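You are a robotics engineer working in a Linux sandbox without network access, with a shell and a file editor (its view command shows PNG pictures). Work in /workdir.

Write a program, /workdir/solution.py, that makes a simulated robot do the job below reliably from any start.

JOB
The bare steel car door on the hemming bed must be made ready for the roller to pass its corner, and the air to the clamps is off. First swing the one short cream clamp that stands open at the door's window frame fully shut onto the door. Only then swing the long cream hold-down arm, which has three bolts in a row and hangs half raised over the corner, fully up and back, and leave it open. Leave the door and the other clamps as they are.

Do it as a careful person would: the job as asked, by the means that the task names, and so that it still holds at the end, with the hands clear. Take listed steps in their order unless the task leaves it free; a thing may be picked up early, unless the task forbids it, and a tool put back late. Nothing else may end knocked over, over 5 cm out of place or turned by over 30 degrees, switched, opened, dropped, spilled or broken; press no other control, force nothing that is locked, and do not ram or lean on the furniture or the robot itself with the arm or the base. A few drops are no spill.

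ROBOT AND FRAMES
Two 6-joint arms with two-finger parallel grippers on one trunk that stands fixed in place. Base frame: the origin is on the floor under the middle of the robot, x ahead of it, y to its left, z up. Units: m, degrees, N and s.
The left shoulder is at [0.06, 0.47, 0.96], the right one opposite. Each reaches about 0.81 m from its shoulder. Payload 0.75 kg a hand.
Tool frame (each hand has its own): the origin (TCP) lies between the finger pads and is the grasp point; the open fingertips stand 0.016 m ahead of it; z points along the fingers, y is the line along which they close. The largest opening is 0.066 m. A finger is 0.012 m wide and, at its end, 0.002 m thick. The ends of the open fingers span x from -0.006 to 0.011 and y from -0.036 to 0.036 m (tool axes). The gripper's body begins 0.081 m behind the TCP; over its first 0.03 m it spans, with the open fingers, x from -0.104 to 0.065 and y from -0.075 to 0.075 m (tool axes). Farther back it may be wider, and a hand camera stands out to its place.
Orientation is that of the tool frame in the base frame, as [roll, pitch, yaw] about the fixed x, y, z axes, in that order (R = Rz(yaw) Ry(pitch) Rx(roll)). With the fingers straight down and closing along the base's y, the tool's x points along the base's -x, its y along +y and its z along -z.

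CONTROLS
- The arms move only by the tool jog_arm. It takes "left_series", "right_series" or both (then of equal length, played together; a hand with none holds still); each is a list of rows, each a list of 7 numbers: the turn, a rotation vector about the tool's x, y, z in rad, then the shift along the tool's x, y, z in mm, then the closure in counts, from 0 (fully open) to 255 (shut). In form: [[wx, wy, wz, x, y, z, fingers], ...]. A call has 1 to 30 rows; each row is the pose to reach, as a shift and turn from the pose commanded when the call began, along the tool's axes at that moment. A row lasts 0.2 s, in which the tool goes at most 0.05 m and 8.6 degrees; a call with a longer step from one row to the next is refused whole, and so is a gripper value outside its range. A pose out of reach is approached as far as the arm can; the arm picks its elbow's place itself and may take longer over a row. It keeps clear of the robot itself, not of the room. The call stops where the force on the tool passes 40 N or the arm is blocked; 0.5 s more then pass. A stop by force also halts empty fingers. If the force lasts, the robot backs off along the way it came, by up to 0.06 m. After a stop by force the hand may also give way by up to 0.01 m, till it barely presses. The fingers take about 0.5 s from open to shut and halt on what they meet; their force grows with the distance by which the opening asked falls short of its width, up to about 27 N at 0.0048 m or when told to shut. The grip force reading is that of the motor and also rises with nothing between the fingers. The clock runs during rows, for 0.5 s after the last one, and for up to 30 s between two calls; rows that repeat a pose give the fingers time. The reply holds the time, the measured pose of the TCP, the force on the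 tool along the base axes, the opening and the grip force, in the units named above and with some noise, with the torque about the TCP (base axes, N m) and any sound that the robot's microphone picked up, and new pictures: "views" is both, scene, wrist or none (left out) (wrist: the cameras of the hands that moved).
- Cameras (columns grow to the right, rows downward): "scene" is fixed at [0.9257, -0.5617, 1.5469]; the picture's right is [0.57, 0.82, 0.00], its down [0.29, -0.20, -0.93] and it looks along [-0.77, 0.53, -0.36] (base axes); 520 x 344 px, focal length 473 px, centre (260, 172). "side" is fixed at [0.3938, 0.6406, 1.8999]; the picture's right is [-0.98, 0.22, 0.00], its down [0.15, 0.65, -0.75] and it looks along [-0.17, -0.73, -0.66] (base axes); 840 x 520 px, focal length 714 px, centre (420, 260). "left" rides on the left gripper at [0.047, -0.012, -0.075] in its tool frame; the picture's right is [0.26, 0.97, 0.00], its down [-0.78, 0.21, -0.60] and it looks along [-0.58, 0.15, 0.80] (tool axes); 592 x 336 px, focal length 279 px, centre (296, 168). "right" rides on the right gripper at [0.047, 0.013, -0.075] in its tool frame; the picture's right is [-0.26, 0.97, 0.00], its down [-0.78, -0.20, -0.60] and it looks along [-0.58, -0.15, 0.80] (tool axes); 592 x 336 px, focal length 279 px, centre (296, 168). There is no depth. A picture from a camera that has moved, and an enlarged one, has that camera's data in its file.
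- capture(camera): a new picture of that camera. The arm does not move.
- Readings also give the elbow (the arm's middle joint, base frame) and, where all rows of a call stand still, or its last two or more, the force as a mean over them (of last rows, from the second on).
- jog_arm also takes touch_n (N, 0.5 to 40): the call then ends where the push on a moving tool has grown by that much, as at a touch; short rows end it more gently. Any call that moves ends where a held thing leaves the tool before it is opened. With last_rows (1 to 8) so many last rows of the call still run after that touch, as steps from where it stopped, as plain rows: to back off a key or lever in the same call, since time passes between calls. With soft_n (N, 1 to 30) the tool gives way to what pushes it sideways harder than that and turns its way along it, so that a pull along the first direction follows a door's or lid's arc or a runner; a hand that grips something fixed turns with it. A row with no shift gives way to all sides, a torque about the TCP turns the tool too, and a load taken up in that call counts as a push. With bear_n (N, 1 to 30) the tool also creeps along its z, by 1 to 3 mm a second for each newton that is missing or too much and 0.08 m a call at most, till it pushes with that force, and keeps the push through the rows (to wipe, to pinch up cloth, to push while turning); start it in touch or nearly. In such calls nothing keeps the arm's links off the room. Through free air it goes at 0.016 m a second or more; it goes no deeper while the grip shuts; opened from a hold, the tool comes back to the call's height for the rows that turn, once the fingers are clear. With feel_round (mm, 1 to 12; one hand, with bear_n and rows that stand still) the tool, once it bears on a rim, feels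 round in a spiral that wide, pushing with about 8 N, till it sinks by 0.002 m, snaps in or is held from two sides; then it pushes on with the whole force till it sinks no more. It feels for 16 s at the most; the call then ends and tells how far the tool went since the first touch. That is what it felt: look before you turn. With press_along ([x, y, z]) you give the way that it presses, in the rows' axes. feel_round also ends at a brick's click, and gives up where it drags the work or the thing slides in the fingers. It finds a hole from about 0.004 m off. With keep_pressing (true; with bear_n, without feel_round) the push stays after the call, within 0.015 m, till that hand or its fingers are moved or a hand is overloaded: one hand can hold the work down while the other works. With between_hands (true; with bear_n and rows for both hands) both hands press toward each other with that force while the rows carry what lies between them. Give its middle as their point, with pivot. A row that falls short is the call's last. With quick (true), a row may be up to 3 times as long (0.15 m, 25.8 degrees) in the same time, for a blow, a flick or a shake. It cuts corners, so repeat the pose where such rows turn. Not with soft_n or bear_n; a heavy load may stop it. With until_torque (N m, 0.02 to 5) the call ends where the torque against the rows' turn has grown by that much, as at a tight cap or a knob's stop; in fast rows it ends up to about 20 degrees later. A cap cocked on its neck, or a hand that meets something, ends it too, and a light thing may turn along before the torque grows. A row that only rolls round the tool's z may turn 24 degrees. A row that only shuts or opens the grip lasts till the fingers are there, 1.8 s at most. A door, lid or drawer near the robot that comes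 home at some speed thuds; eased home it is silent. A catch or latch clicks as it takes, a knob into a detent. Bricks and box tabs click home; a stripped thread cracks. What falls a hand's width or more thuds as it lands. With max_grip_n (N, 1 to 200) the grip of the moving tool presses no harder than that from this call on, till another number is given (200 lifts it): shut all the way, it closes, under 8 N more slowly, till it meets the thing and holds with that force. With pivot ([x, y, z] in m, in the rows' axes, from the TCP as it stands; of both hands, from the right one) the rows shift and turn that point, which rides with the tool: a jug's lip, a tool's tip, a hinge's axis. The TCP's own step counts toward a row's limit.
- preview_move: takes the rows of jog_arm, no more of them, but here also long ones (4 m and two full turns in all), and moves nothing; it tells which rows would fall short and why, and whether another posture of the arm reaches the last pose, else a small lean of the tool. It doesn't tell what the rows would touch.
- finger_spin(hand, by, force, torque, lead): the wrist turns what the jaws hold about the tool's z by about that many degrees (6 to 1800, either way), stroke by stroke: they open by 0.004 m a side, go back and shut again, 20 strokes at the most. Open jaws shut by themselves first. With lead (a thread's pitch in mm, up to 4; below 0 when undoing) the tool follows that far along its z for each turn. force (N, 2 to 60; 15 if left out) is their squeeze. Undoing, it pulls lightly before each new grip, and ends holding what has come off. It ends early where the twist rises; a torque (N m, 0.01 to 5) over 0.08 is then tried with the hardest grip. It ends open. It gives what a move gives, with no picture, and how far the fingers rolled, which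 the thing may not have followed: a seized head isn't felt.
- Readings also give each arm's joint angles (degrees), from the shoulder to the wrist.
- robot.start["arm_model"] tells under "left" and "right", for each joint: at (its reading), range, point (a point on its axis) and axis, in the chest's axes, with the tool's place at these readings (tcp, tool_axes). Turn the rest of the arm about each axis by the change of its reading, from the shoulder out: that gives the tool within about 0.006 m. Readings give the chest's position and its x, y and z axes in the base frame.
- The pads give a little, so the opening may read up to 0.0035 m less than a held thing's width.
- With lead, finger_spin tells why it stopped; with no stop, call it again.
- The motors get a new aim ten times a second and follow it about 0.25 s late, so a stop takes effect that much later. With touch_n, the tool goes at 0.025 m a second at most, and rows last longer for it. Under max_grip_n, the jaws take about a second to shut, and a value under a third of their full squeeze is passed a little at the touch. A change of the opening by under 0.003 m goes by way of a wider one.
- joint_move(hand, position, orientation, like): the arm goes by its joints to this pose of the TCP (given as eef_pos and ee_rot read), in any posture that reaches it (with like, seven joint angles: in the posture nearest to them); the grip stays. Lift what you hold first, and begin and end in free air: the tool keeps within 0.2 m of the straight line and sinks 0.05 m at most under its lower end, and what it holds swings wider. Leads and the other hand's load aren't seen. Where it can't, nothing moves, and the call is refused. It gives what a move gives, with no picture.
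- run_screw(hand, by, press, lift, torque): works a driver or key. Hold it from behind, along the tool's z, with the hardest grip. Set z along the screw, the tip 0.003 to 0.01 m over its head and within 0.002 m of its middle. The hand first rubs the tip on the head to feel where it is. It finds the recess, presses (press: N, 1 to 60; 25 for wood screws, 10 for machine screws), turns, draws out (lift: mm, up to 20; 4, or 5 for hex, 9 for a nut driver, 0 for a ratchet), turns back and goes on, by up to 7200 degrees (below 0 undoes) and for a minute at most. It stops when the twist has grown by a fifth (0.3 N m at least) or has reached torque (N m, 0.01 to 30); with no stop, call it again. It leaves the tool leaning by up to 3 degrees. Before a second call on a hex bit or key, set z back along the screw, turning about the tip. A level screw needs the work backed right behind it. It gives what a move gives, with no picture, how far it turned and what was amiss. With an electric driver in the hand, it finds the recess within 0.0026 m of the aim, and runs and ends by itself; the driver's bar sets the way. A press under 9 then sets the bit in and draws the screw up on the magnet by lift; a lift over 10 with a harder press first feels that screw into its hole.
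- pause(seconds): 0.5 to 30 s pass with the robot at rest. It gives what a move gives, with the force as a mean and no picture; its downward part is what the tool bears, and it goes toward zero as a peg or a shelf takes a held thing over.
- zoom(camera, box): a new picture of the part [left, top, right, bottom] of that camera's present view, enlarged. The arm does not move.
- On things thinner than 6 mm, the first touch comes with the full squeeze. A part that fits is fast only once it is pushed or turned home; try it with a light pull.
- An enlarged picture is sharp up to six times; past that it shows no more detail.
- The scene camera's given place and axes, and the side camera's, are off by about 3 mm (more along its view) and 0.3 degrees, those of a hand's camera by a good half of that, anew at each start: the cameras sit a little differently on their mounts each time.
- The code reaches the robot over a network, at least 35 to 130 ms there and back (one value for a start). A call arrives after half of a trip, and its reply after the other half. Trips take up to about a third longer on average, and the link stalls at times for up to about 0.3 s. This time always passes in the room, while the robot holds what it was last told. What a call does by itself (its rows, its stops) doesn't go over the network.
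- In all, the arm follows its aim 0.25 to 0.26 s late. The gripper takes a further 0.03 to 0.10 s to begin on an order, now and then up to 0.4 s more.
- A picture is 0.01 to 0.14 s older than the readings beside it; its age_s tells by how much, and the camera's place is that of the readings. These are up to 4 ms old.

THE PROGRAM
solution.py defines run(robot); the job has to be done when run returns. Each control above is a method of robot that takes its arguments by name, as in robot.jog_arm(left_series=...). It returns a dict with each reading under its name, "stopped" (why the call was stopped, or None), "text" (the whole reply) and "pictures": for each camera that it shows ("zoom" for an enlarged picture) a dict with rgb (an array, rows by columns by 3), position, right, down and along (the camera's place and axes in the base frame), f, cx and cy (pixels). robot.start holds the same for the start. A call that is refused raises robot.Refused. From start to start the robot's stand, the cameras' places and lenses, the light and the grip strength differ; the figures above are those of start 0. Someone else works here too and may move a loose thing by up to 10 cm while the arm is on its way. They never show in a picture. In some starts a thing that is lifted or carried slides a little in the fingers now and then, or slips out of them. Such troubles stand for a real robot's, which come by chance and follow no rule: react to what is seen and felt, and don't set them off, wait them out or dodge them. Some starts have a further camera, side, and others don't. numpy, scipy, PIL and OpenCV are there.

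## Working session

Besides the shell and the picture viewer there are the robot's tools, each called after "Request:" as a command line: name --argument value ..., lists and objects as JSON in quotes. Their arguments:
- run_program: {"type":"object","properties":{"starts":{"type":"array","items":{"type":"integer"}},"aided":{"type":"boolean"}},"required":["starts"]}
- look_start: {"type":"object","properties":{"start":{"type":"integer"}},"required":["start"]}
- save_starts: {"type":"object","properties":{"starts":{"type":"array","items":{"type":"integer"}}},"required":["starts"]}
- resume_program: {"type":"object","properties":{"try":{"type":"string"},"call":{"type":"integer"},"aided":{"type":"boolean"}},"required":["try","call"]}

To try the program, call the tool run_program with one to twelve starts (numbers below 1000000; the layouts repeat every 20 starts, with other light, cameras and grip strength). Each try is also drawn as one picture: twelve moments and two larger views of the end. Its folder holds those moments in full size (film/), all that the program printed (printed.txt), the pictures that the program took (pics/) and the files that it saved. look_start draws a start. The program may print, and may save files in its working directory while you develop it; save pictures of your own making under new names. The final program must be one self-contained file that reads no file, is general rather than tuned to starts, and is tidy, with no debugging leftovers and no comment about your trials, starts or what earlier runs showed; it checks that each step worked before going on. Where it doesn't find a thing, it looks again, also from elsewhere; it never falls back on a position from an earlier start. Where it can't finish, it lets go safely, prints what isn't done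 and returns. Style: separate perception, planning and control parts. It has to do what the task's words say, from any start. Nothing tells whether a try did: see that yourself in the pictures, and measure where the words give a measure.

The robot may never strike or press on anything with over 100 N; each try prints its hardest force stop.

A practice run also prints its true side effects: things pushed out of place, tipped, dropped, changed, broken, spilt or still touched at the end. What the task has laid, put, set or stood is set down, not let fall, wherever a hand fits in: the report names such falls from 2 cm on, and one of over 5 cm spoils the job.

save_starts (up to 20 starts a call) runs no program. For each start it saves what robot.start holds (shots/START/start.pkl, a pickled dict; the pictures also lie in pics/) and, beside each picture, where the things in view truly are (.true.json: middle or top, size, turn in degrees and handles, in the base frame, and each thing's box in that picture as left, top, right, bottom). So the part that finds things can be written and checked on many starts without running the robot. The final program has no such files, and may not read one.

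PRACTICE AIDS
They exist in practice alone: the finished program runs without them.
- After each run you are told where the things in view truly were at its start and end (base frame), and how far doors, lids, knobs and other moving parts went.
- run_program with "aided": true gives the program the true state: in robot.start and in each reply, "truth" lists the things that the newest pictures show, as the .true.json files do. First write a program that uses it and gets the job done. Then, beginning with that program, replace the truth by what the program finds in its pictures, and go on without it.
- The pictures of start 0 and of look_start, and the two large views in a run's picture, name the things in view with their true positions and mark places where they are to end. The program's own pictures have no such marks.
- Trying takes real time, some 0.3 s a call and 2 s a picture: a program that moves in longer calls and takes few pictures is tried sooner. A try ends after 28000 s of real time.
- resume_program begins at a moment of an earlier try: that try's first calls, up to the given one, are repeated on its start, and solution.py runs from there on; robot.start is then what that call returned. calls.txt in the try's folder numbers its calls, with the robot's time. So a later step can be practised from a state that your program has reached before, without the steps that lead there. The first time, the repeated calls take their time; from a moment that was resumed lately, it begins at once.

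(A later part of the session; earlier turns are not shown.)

View /tmp/m_scene.png

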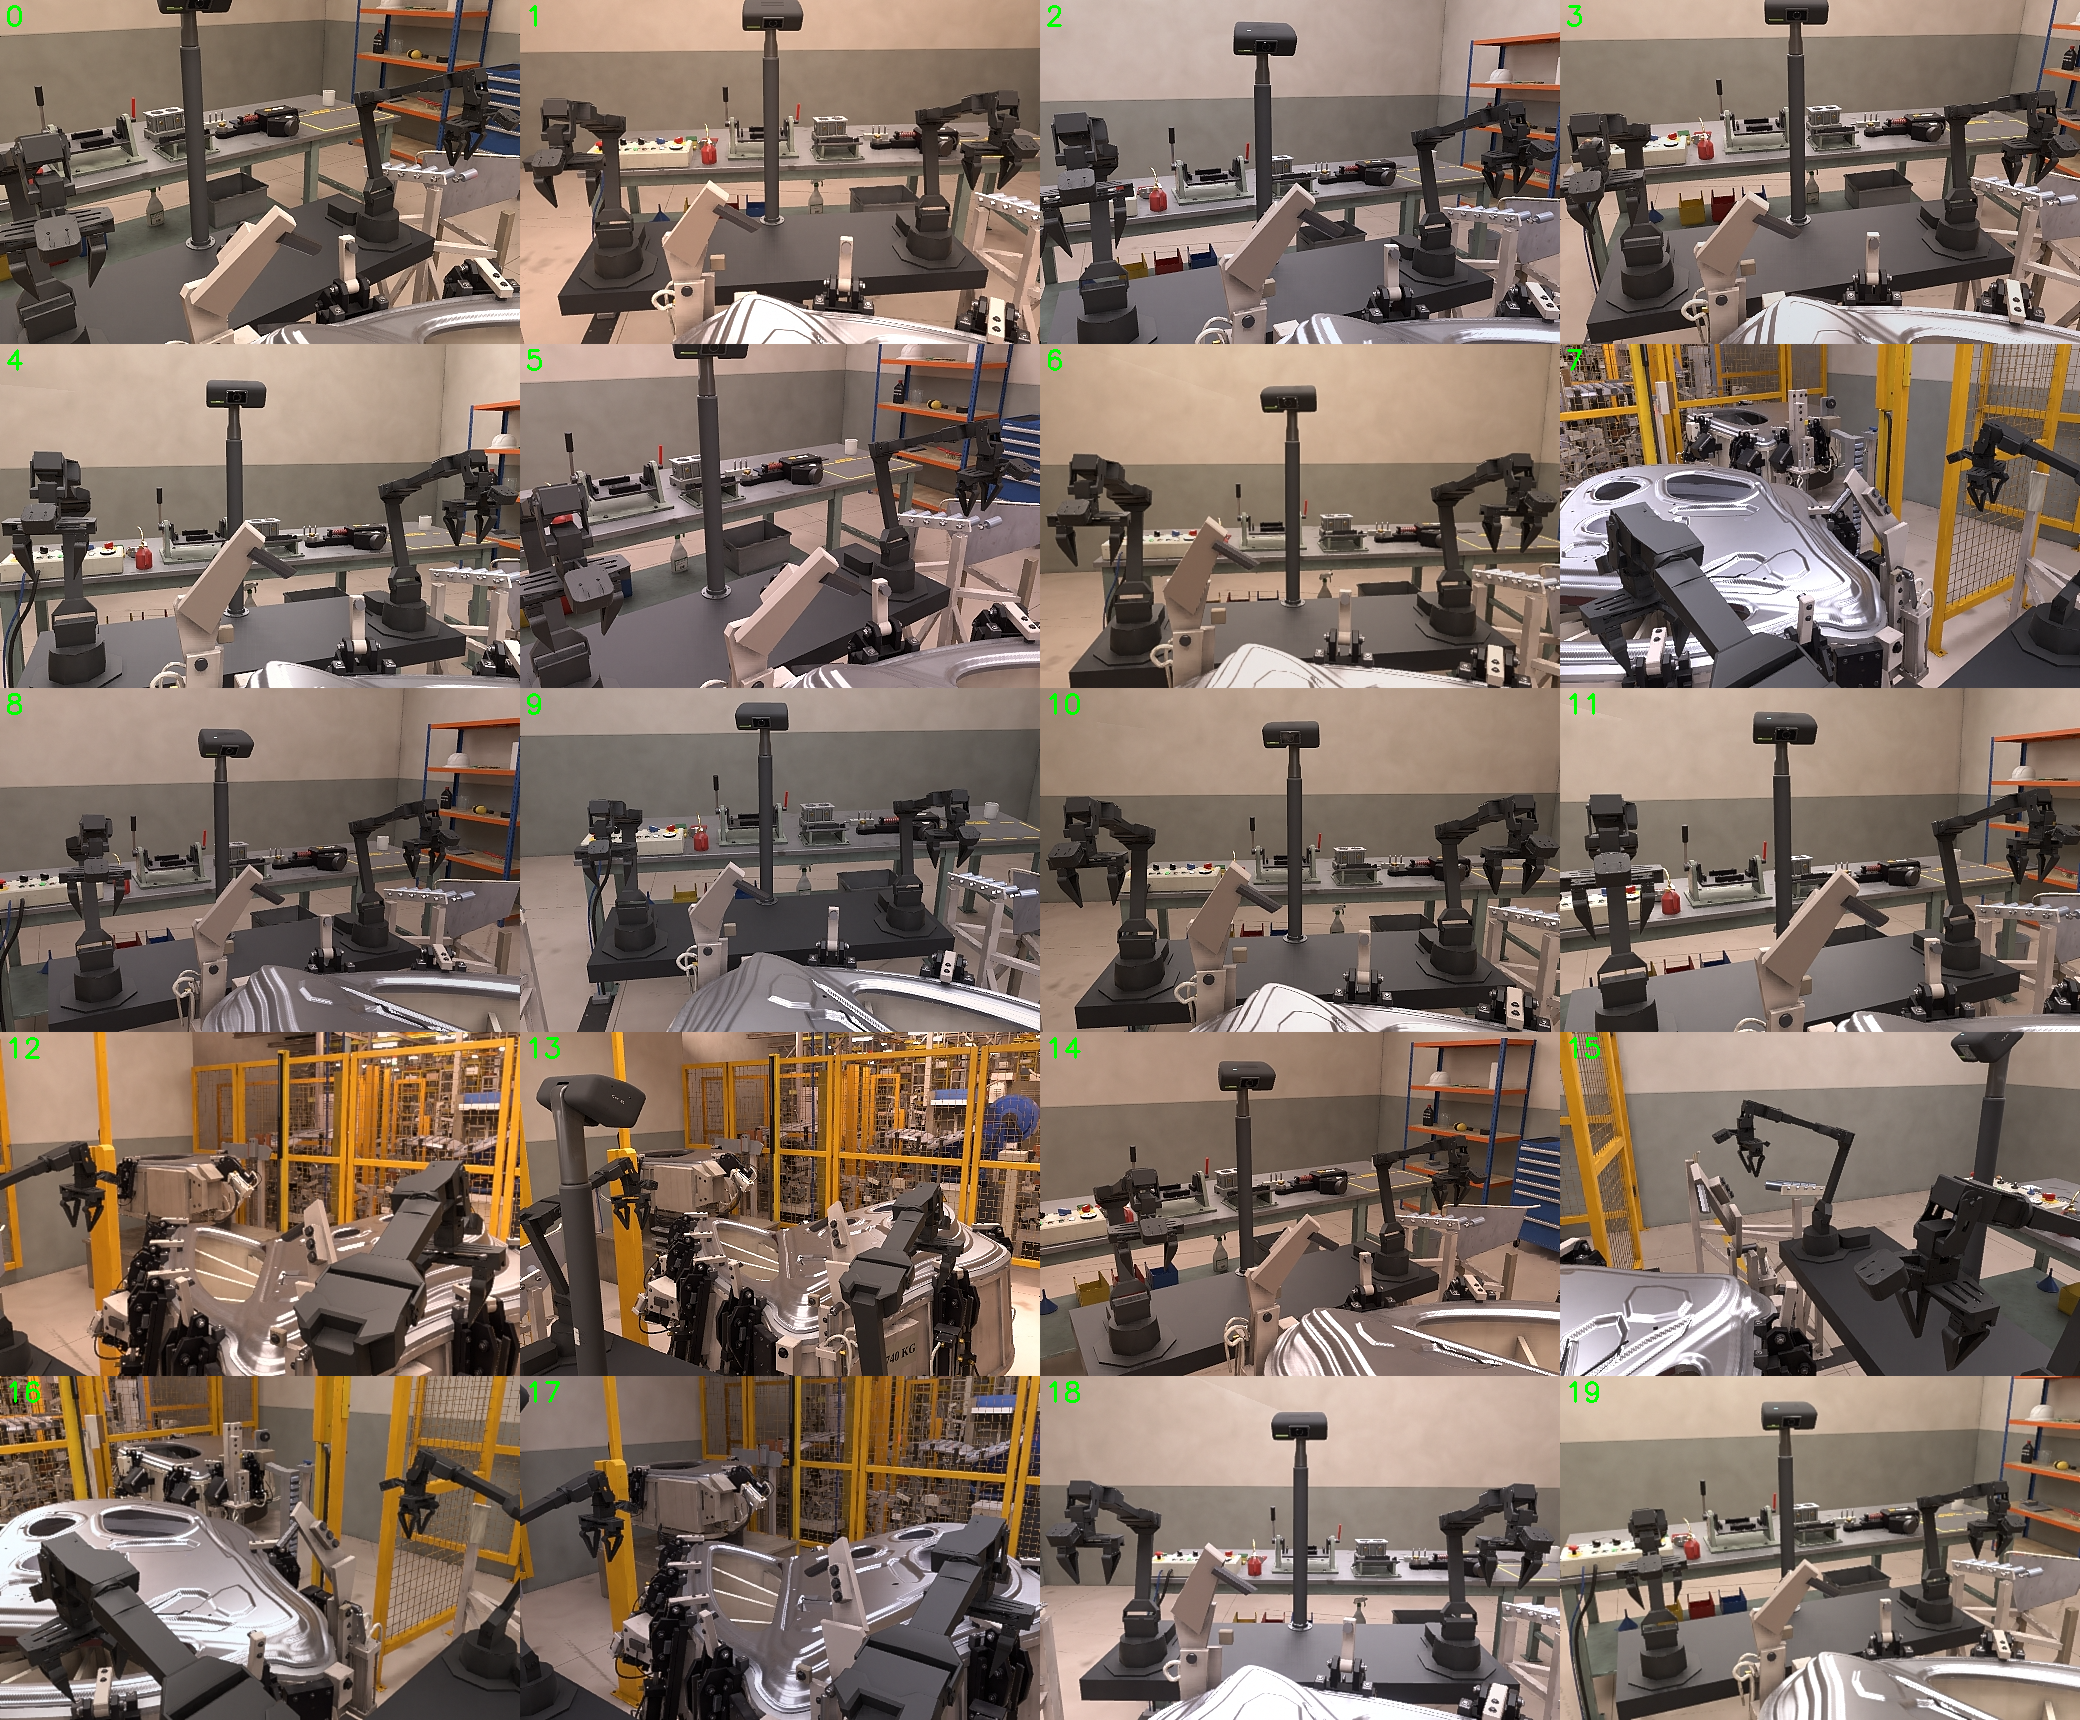

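View /tmp/m_side.png

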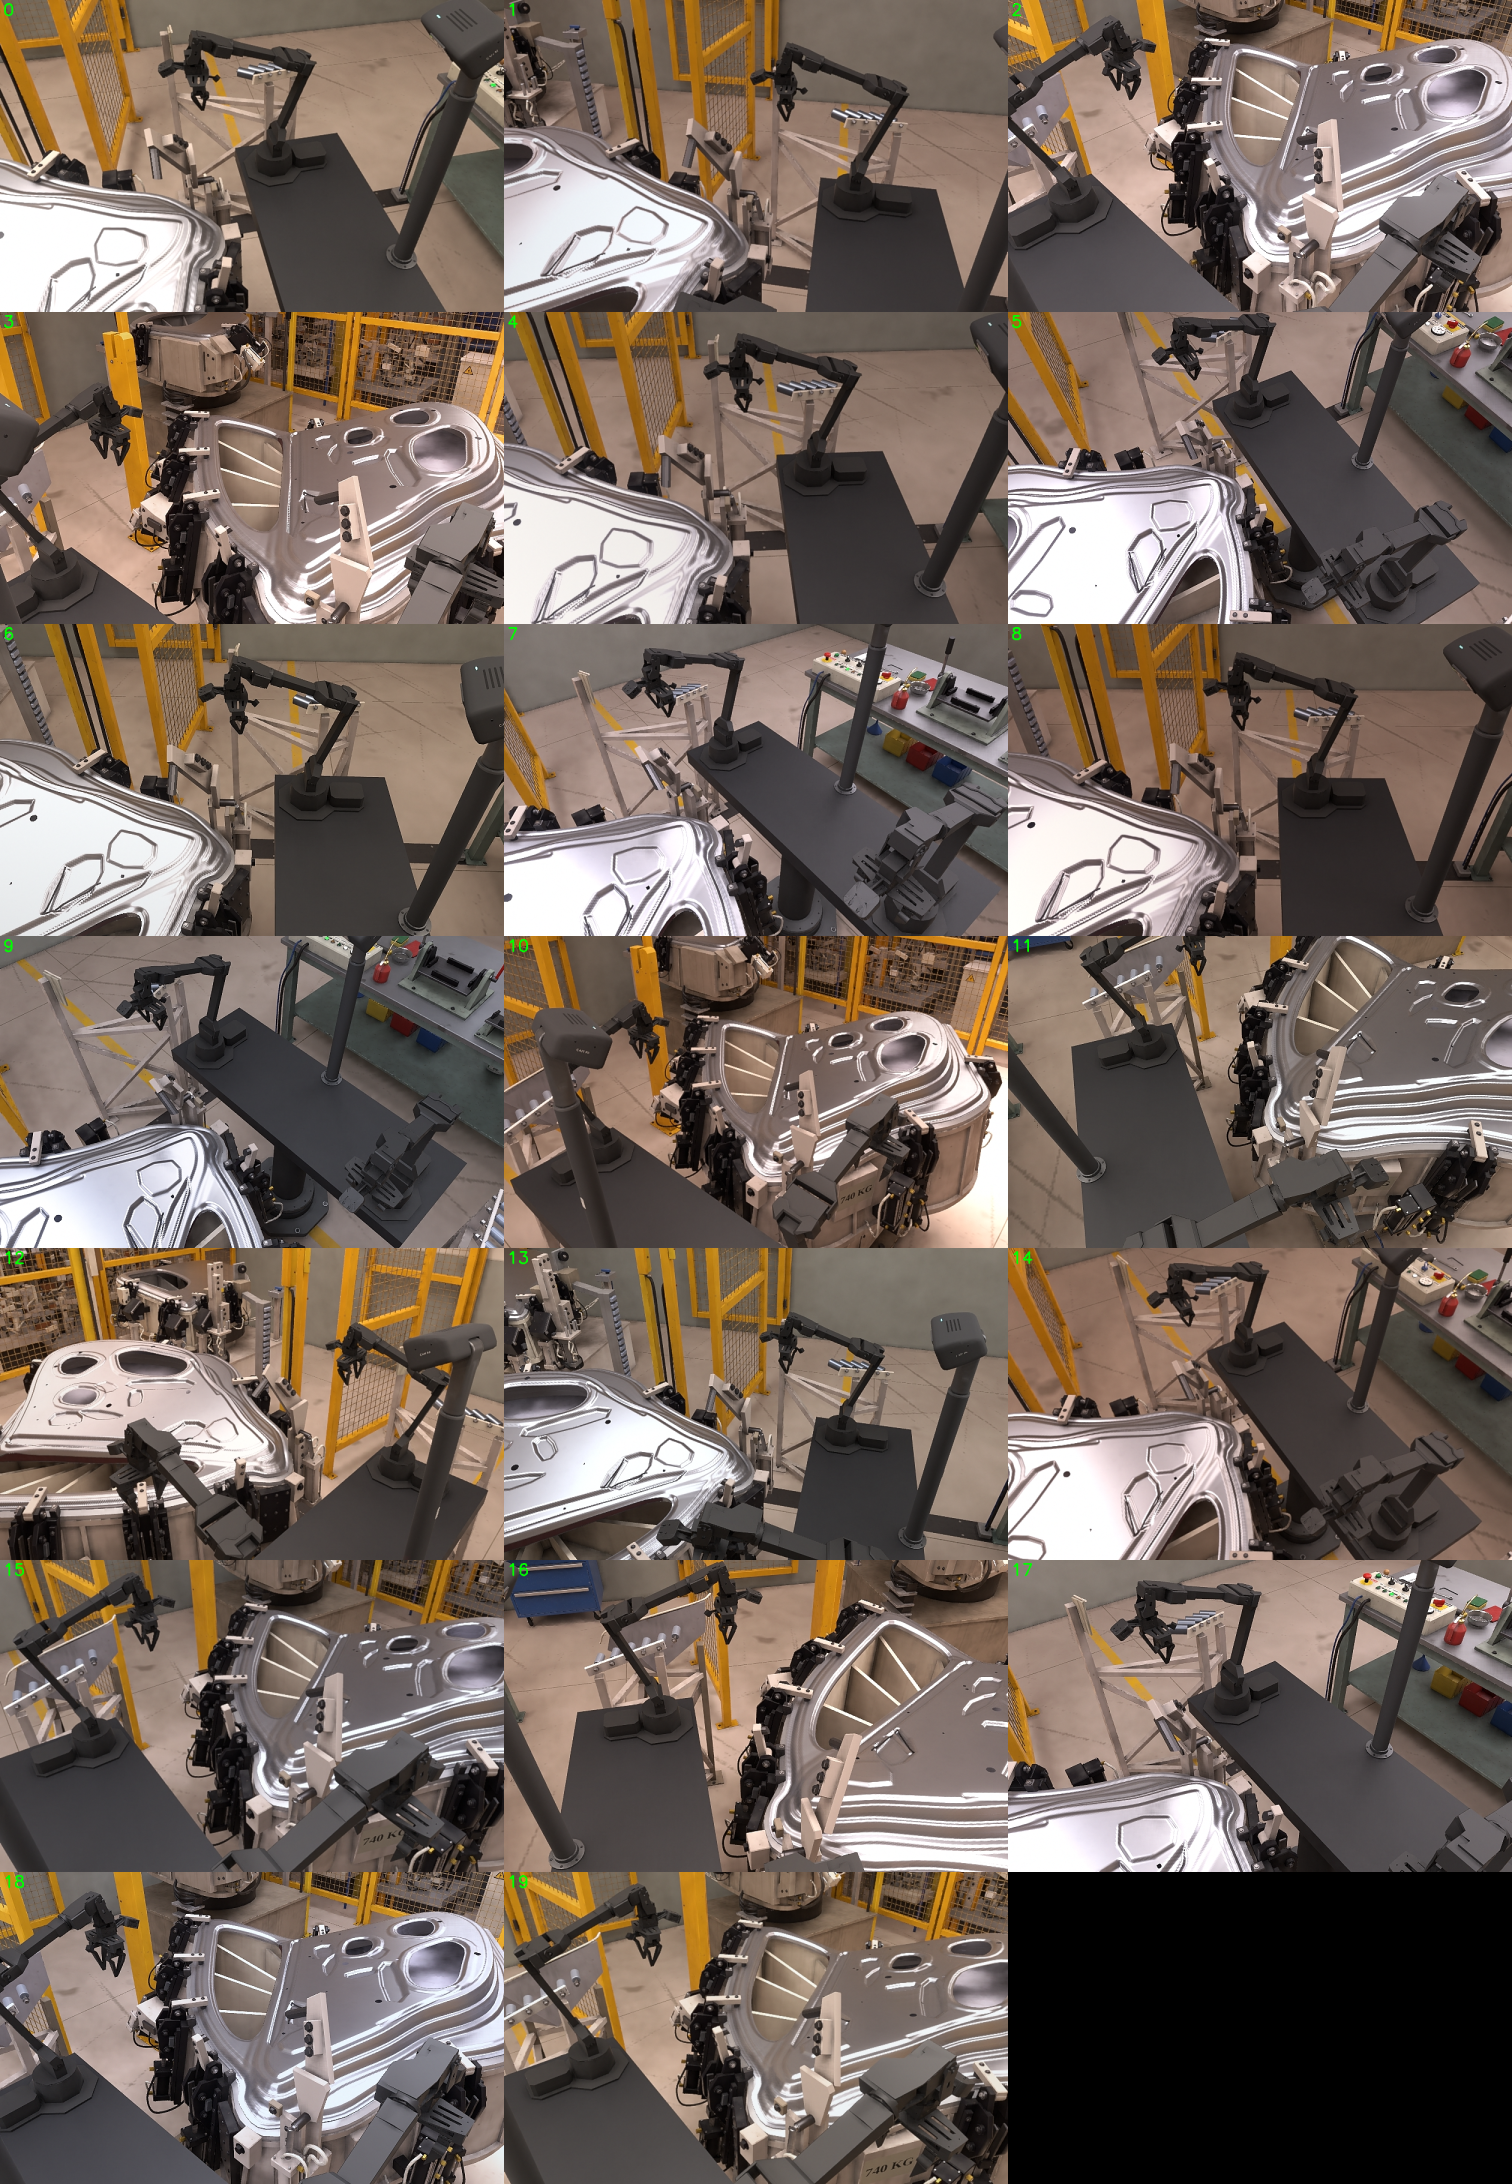

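```bash
cd /workdir; cat > solution.py <<'E'
import numpy as np, pickle
def run(robot):
    s=robot.start
    print(s.keys())
    tr=s['truth']
    print(tr)
    out=[]
    things=tr if isinstance(tr,list) else tr
    P={t['name']:t for t in things}
    for cam in ('scene','side'):
        if cam not in s['pictures']: continue
        p=s['pictures'][cam]
        H,W=p['rgb'].shape[:2]
        for n,size in (('pillar clamp',0.10),('long hold-down arm',0.17)):
            c=np.array(P[n]['centre'])-[0,0,0.02 if size<.15 else .04]-p['position']
            z=c@p['along']; u=p['cx']+p['f']*(c@p['right'])/z; v=p['cy']+p['f']*(c@p['down'])/z
            h=p['f']*size/z; w=h*W/H
            box=[int(max(0,u-w)),int(max(0,v-h)),int(min(W,u+w)),int(min(H,v+h))]
            try:
                r=robot.zoom(camera=cam,box=box)
                z=r['pictures']['zoom']
                print(cam,n,box,z['rgb'].shape,z['f'],z['cx'],z['cy'],z['position'],z['along'], r['time'] if 'time' in r else None)
            except robot.Refused as e: print(e)
    print(r['text'])
E
```

```text
(no output)
```

Request:
run_program --starts '[6,2,7,12]' --aided true

```text
start 6: the program ran to its end; ended at 0 s after 4 calls; force stops 0; side effects: none; picture: runs/002_start6/film.png
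truly, at the start (base frame, m): pillar clamp middle [0.334, 0.064, 1.01], turned to 100.0 degrees (shut 0.0, open 100.0); long hold-down arm middle [0.396, -0.248, 1.138], turned to 56.0 degrees (shut 0.0, open 95.0); roof edge clamp middle [0.496, 0.322, 0.979], turned to -0.2 degrees (shut 0.0, open 100.0); left guide roller middle [0.09, 0.75, 0.982], turned to 0.0 degrees (shut 0.0, open 360.0); left guide roller middle [0.03, 0.744, 0.974], turned to 0.0 degrees (shut 0.0, open 360.0); frame clamp middle [0.699, 0.56, 0.988], turned to -0.2 degrees (shut 0.0, open 100.0)
truly, at the end (base frame, m): pillar clamp middle [0.334, 0.064, 1.01], turned to 100.0 degrees (shut 0.0, open 100.0); long hold-down arm middle [0.396, -0.248, 1.138], turned to 56.0 degrees (shut 0.0, open 95.0); roof edge clamp middle [0.496, 0.322, 0.979], turned to -0.2 degrees (shut 0.0, open 100.0); left guide roller middle [0.09, 0.75, 0.982], turned to 0.0 degrees (shut 0.0, open 360.0); left guide roller middle [0.03, 0.744, 0.974], turned to 0.0 degrees (shut 0.0, open 360.0); frame clamp middle [0.699, 0.56, 0.988], turned to -0.2 degrees (shut 0.0, open 100.0)
truly, parts that move: pillar clamp turns from 0 (shut) to 100 (open) degrees: 100 at the start, 100 to 100 on the way, 100 at the end; long hold-down arm turns from 0 (shut) to 95 (open) degrees: 56 at the start, 56 to 56 on the way, 56 at the end; roof edge clamp turns from 0 (shut) to 100 (open) degrees: -0.2 at the start, -0.2 to -0.2 on the way, -0.2 at the end; left guide roller turns from 0 (shut) to 360 (open) degrees: 0 at the start, 0 to 0 on the way, 0 at the end; left guide roller turns from 0 (shut) to 360 (open) degrees: 0 at the start, 0 to 0 on the way, 0 at the end; frame clamp turns from 0 (shut) to 100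 (open) degrees: -0.2 at the start, -0.2 to -0.2 on the way, -0.2 at the end
dict_keys(['stopped', 'text', 'time', 'left_eef_pos', 'left_ee_rot', 'left_contact_force', 'left_ft_torque', 'left_grip_width', 'left_grasp_force', 'left_joint angles', 'left_elbow', 'right_eef_pos', 'right_ee_rot', 'right_contact_force', 'right_ft_torque', 'right_grip_width', 'right_grasp_force', 'right_joint angles', 'right_elbow', 'chest position', 'chest axes', 'truth', 'pictures', 'arm_model'])
[{'name': 'pillar clamp', 'centre': [0.334, 0.064, 1.01], 'handles': [[0.323, 0.066, 1.044]], 'moves': 'turns', 'axis': [-0.25, -0.97, 0.0], 'pivot': [0.347, 0.06, 0.972], 'now': 100.0, 'shut_open': [0.0, 100.0]}, {'name': 'long hold-down arm', 'centre': [0.396, -0.248, 1.138], 'handles': [[0.405, -0.257, 1.171]], 'moves': 'turns', 'axis': [1.0, 0.0, 0.0], 'pivot': [0.35, -0.277, 1.004], 'now': 56.0, 'shut_open': [0.0, 95.0]}, {'name': 'roof edge clamp', 'centre': [0.496, 0.322, 0.979], 'handles': [[0.527, 0.303, 0.984]], 'moves': 'turns', 'axis': [-0.54, -0.84, 0.0], 'pivot': [0.463, 0.343, 0.973], 'now': -0.2, 'shut_open': [0.0, 100.0]}, {'name': 'left guide roller', 'centre': [0.09, 0.75, 0.982], 'moves': 'turns', 'axis': [-0.24, -0.95, -0.19], 'pivot': [0.09, 0.75, 0.982], 'now': 0.0, 'shut_open': [0.0, 360.0]}, {'name': 'left guide roller', 'centre': [0.03, 0.744, 0.974], 'moves': 'turns', 'axis': [-0.24, -0.95, -0.19], 'pivot': [0.03, 0.744, 0.974], 'now': 0.0, 'shut_open': [0.0, 360.0]}, {'name': 'frame clamp', 'centre': [0.699, 0.56, 0.988], 'handles': [[0.724, 0.535, 0.993]], 'moves': 'turns', 'axis': [-0.7, -0.71, 0.0], 'pivot': [0.671, 0.588, 0.982], 'now': -0.2, 'shut_open': [0.0, 100.0]}]
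scene pillar clamp [236, 236, 370, 325] (344, 520, 3) 1541.3 93.8 -247.4 [ 1.159  -0.1291  1.3909] [-0.9778  0.113  -0.1765] None
scene long hold-down arm [24, 165, 286, 338] (344, 520, 3) 791.5 468.4 14.2 [ 1.159  -0.1291  1.3909] [-0.9778  0.113  -0.1765] None
side pillar clamp [248, 400, 468, 520] (520, 840, 3) 2727.5 656.7 -472.7 [0.2214 0.6304 1.9221] [ 0.0297 -0.74   -0.6719] None
side long hold-down arm [175, 168, 500, 369] (520, 840, 3) 1846.3 633.2 238.0 [0.2214 0.6304 1.9221] [ 0.0297 -0.74   -0.6719] None
2.58 times; it has an f, cx and cy of its own

start 2: the program ran to its end; ended at 0 s after 4 calls; force stops 0; side effects: none; picture: runs/002_start2/film.png
truly, at the start (base frame, m): pillar clamp middle [0.334, 0.114, 1.01], turned to 100.0 degrees (shut 0.0, open 100.0); long hold-down arm middle [0.396, -0.198, 1.138], turned to 56.0 degrees (shut 0.0, open 95.0); roof edge clamp middle [0.496, 0.372, 0.979], turned to -0.2 degrees (shut 0.0, open 100.0); left guide roller middle [0.15, 0.825, 0.993], turned to -0.0 degrees (shut 0.0, open 360.0); left guide roller middle [0.09, 0.8, 0.982], turned to 0.0 degrees (shut 0.0, open 360.0)
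truly, at the end (base frame, m): pillar clamp middle [0.334, 0.114, 1.01], turned to 100.0 degrees (shut 0.0, open 100.0); long hold-down arm middle [0.396, -0.198, 1.138], turned to 56.0 degrees (shut 0.0, open 95.0); roof edge clamp middle [0.496, 0.372, 0.979], turned to -0.2 degrees (shut 0.0, open 100.0); left guide roller middle [0.15, 0.825, 0.993], turned to -0.0 degrees (shut 0.0, open 360.0); left guide roller middle [0.09, 0.8, 0.982], turned to 0.0 degrees (shut 0.0, open 360.0)
truly, parts that move: pillar clamp turns from 0 (shut) to 100 (open) degrees: 100 at the start, 100 to 100 on the way, 100 at the end; long hold-down arm turns from 0 (shut) to 95 (open) degrees: 56 at the start, 56 to 56 on the way, 56 at the end; roof edge clamp turns from 0 (shut) to 100 (open) degrees: -0.2 at the start, -0.2 to -0.2 on the way, -0.2 at the end; left guide roller turns from 0 (shut) to 360 (open) degrees: -0 at the start, -0 to -0 on the way, -0 at the end; left guide roller turns from 0 (shut) to 360 (open) degrees: 0 at the start, 0 to 0 on the way, 0 at the end
dict_keys(['stopped', 'text', 'time', 'left_eef_pos', 'left_ee_rot', 'left_contact_force', 'left_ft_torque', 'left_grip_width', 'left_grasp_force', 'left_joint angles', 'left_elbow', 'right_eef_pos', 'right_ee_rot', 'right_contact_force', 'right_ft_torque', 'right_grip_width', 'right_grasp_force', 'right_joint angles', 'right_elbow', 'chest position', 'chest axes', 'truth', 'pictures', 'arm_model'])
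[{'name': 'pillar clamp', 'centre': [0.334, 0.114, 1.01], 'handles': [[0.323, 0.116, 1.044]], 'moves': 'turns', 'axis': [-0.25, -0.97, 0.0], 'pivot': [0.347, 0.11, 0.972], 'now': 100.0, 'shut_open': [0.0, 100.0]}, {'name': 'long hold-down arm', 'centre': [0.396, -0.198, 1.138], 'handles': [[0.405, -0.207, 1.171]], 'moves': 'turns', 'axis': [1.0, 0.0, 0.0], 'pivot': [0.35, -0.227, 1.004], 'now': 56.0, 'shut_open': [0.0, 95.0]}, {'name': 'roof edge clamp', 'centre': [0.496, 0.372, 0.979], 'handles': [[0.527, 0.353, 0.984]], 'moves': 'turns', 'axis': [-0.54, -0.84, 0.0], 'pivot': [0.463, 0.393, 0.973], 'now': -0.2, 'shut_open': [0.0, 100.0]}, {'name': 'left guide roller', 'centre': [0.15, 0.825, 0.993], 'moves': 'turns', 'axis': [-0.24, -0.95, -0.19], 'pivot': [0.15, 0.825, 0.993], 'now': -0.0, 'shut_open': [0.0, 360.0]}, {'name': 'left guide roller', 'centre': [0.09, 0.8, 0.982], 'moves': 'turns', 'axis': [-0.24, -0.95, -0.19], 'pivot': [0.09, 0.8, 0.982], 'now': 0.0, 'shut_open': [0.0, 360.0]}]
scene pillar clamp [283, 237, 421, 328] (344, 520, 3) 1624.6 -86.7 -244.4 [ 1.0574 -0.4121  1.436 ] [-0.8989  0.3798 -0.2186] None
scene long hold-down arm [77, 176, 373, 344] (344, 520, 3) 757.4 321.5 41.8 [ 1.0574 -0.4121  1.436 ] [-0.8989  0.3798 -0.2186] None
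side pillar clamp [250, 244, 444, 364] (520, 840, 3) 3093.0 736.1 69.5 [-0.2171 -0.6076  1.7683] [ 0.5626  0.5624 -0.606 ] None
side long hold-down arm [324, 205, 724, 452] (520, 840, 3) 1500.1 201.6 116.2 [-0.2171 -0.6076  1.7683] [ 0.5626  0.5624 -0.606 ] None
2.10 times; it has an f, cx and cy of its own

start 7: the program ran to its end; ended at 0 s after 4 calls; force stops 0; side effects: none; picture: runs/002_start7/film.png
truly, at the start (base frame, m): pillar clamp middle [0.384, 0.114, 1.01], turned to 100.0 degrees (shut 0.0, open 100.0); long hold-down arm middle [0.446, -0.198, 1.138], turned to 56.0 degrees (shut 0.0, open 95.0); roof edge clamp middle [0.546, 0.372, 0.979], turned to -0.2 degrees (shut 0.0, open 100.0); right guide roller middle [0.12, -0.83, 0.987], turned to -0.0 degrees (shut 0.0, open 360.0)
truly, at the end (base frame, m): pillar clamp middle [0.384, 0.114, 1.01], turned to 100.0 degrees (shut 0.0, open 100.0); long hold-down arm middle [0.446, -0.198, 1.138], turned to 56.0 degrees (shut 0.0, open 95.0); roof edge clamp middle [0.546, 0.372, 0.979], turned to -0.2 degrees (shut 0.0, open 100.0); right guide roller middle [0.12, -0.83, 0.987], turned to -0.0 degrees (shut 0.0, open 360.0)
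truly, parts that move: pillar clamp turns from 0 (shut) to 100 (open) degrees: 100 at the start, 100 to 100 on the way, 100 at the end; long hold-down arm turns from 0 (shut) to 95 (open) degrees: 56 at the start, 56 to 56 on the way, 56 at the end; roof edge clamp turns from 0 (shut) to 100 (open) degrees: -0.2 at the start, -0.2 to -0.2 on the way, -0.2 at the end; right guide roller turns from 0 (shut) to 360 (open) degrees: -0 at the start, -0 to -0 on the way, -0 at the end
dict_keys(['stopped', 'text', 'time', 'left_eef_pos', 'left_ee_rot', 'left_contact_force', 'left_ft_torque', 'left_grip_width', 'left_grasp_force', 'left_joint angles', 'left_elbow', 'right_eef_pos', 'right_ee_rot', 'right_contact_force', 'right_ft_torque', 'right_grip_width', 'right_grasp_force', 'right_joint angles', 'right_elbow', 'chest position', 'chest axes', 'truth', 'pictures', 'arm_model'])
[{'name': 'pillar clamp', 'centre': [0.384, 0.114, 1.01], 'handles': [[0.373, 0.116, 1.044]], 'moves': 'turns', 'axis': [-0.25, -0.97, 0.0], 'pivot': [0.397, 0.11, 0.972], 'now': 100.0, 'shut_open': [0.0, 100.0]}, {'name': 'long hold-down arm', 'centre': [0.446, -0.198, 1.138], 'handles': [[0.455, -0.207, 1.171]], 'moves': 'turns', 'axis': [1.0, 0.0, 0.0], 'pivot': [0.4, -0.227, 1.004], 'now': 56.0, 'shut_open': [0.0, 95.0]}, {'name': 'roof edge clamp', 'centre': [0.546, 0.372, 0.979], 'handles': [[0.577, 0.353, 0.984]], 'moves': 'turns', 'axis': [-0.54, -0.84, 0.0], 'pivot': [0.513, 0.393, 0.973], 'now': -0.2, 'shut_open': [0.0, 100.0]}, {'name': 'right guide roller', 'centre': [0.12, -0.83, 0.987], 'moves': 'turns', 'axis': [0.87, -0.48, 0.1], 'pivot': [0.12, -0.83, 0.987], 'now': -0.0, 'shut_open': [0.0, 360.0]}]
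scene pillar clamp [174, 236, 315, 330] (344, 520, 3) 1712.2 316.7 -234.2 [-0.2497  0.6747  1.5703] [ 0.6749 -0.6441 -0.36  ] None
scene long hold-down arm [218, 122, 418, 254] (344, 520, 3) 1216.5 109.2 130.4 [-0.2497  0.6747  1.5703] [ 0.6749 -0.6441 -0.36  ] None
side pillar clamp [303, 330, 496, 449] (520, 840, 3) 2566.2 509.2 -303.6 [0.7199 0.5997 1.8109] [-0.4582 -0.5868 -0.6676] None
side long hold-down arm [116, 165, 419, 352] (520, 840, 3) 1634.6 842.8 264.2 [0.7199 0.5997 1.8109] [-0.4582 -0.5868 -0.6676] None
2.77 times; it has an f, cx and cy of its own

start 12: the program ran to its end; ended at 0 s after 4 calls; force stops 0; side effects: none; picture: runs/002_start12/film.png
truly, at the start (base frame, m): pillar clamp middle [0.334, 0.114, 1.01], turned to 100.0 degrees (shut 0.0, open 100.0); long hold-down arm middle [0.396, -0.198, 1.138], turned to 56.0 degrees (shut 0.0, open 95.0); roof edge clamp middle [0.496, 0.372, 0.979], turned to -0.2 degrees (shut 0.0, open 100.0)
truly, at the end (base frame, m): pillar clamp middle [0.334, 0.114, 1.01], turned to 100.0 degrees (shut 0.0, open 100.0); long hold-down arm middle [0.396, -0.198, 1.138], turned to 56.0 degrees (shut 0.0, open 95.0); roof edge clamp middle [0.496, 0.372, 0.979], turned to -0.2 degrees (shut 0.0, open 100.0)
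truly, parts that move: pillar clamp turns from 0 (shut) to 100 (open) degrees: 100 at the start, 100 to 100 on the way, 100 at the end; long hold-down arm turns from 0 (shut) to 95 (open) degrees: 56 at the start, 56 to 56 on the way, 56 at the end; roof edge clamp turns from 0 (shut) to 100 (open) degrees: -0.2 at the start, -0.2 to -0.2 on the way, -0.2 at the end
dict_keys(['stopped', 'text', 'time', 'left_eef_pos', 'left_ee_rot', 'left_contact_force', 'left_ft_torque', 'left_grip_width', 'left_grasp_force', 'left_joint angles', 'left_elbow', 'right_eef_pos', 'right_ee_rot', 'right_contact_force', 'right_ft_torque', 'right_grip_width', 'right_grasp_force', 'right_joint angles', 'right_elbow', 'chest position', 'chest axes', 'truth', 'pictures', 'arm_model'])
[{'name': 'pillar clamp', 'centre': [0.334, 0.114, 1.01], 'handles': [[0.323, 0.116, 1.044]], 'moves': 'turns', 'axis': [-0.25, -0.97, 0.0], 'pivot': [0.347, 0.11, 0.972], 'now': 100.0, 'shut_open': [0.0, 100.0]}, {'name': 'long hold-down arm', 'centre': [0.396, -0.198, 1.138], 'handles': [[0.405, -0.207, 1.171]], 'moves': 'turns', 'axis': [1.0, 0.0, 0.0], 'pivot': [0.35, -0.227, 1.004], 'now': 56.0, 'shut_open': [0.0, 95.0]}, {'name': 'roof edge clamp', 'centre': [0.496, 0.372, 0.979], 'handles': [[0.527, 0.353, 0.984]], 'moves': 'turns', 'axis': [-0.54, -0.84, 0.0], 'pivot': [0.463, 0.393, 0.973], 'now': -0.2, 'shut_open': [0.0, 100.0]}]
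scene pillar clamp [125, 237, 254, 322] (344, 520, 3) 1904.9 544.2 -261.3 [-0.3841 -0.657   1.4435] [ 0.7739  0.6054 -0.1857] None
scene long hold-down arm [191, 173, 447, 343] (344, 520, 3) 956.3 140.6 -2.0 [-0.3841 -0.657   1.4435] [ 0.7739  0.6054 -0.1857] None
side pillar clamp [318, 336, 485, 440] (520, 840, 3) 3571.7 512.5 -380.0 [-0.4316  0.886   1.8734] [ 0.5961 -0.6408 -0.4838] None
side long hold-down arm [354, 192, 605, 347] (520, 840, 3) 2390.6 220.9 228.2 [-0.4316  0.886   1.8734] [ 0.5961 -0.6408 -0.4838] None
3.35 times; it has an f, cx and cy of its own
```

```bash
cd /workdir; ls runs/002_start6 runs/002_start6/pics; python3 -c "
import cv2,glob,numpy as np
for k,name in ((0,'clamp'),(1,'arm')):
    rows=[]
    for s in (6,2,7,12):
        fs=sorted(glob.glob(f'runs/002_start{s}/pics/*zoom*.png'))
        a=cv2.imread(fs[k]); b=cv2.imread(fs[k+2])
        a=cv2.resize(a,None,fx=520/344,fy=520/344,interpolation=cv2.INTER_CUBIC)[:520]
        rows.append(np.hstack([a,b]))
    cv2.imwrite(f'/tmp/z_{name}.png',np.vstack(rows))
"
```

```text
runs/002_start6:
calls.txt
film
film.png
pics
printed.txt
solution.py

runs/002_start6/pics:
000_left.json
000_left.png
000_right.json
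000_right.png
000_scene.json
000_scene.png
000_side.json
000_side.png
001_zoom.json
001_zoom.png
002_zoom.json
002_zoom.png
003_zoom.json
003_zoom.png
004_zoom.json
004_zoom.png
```

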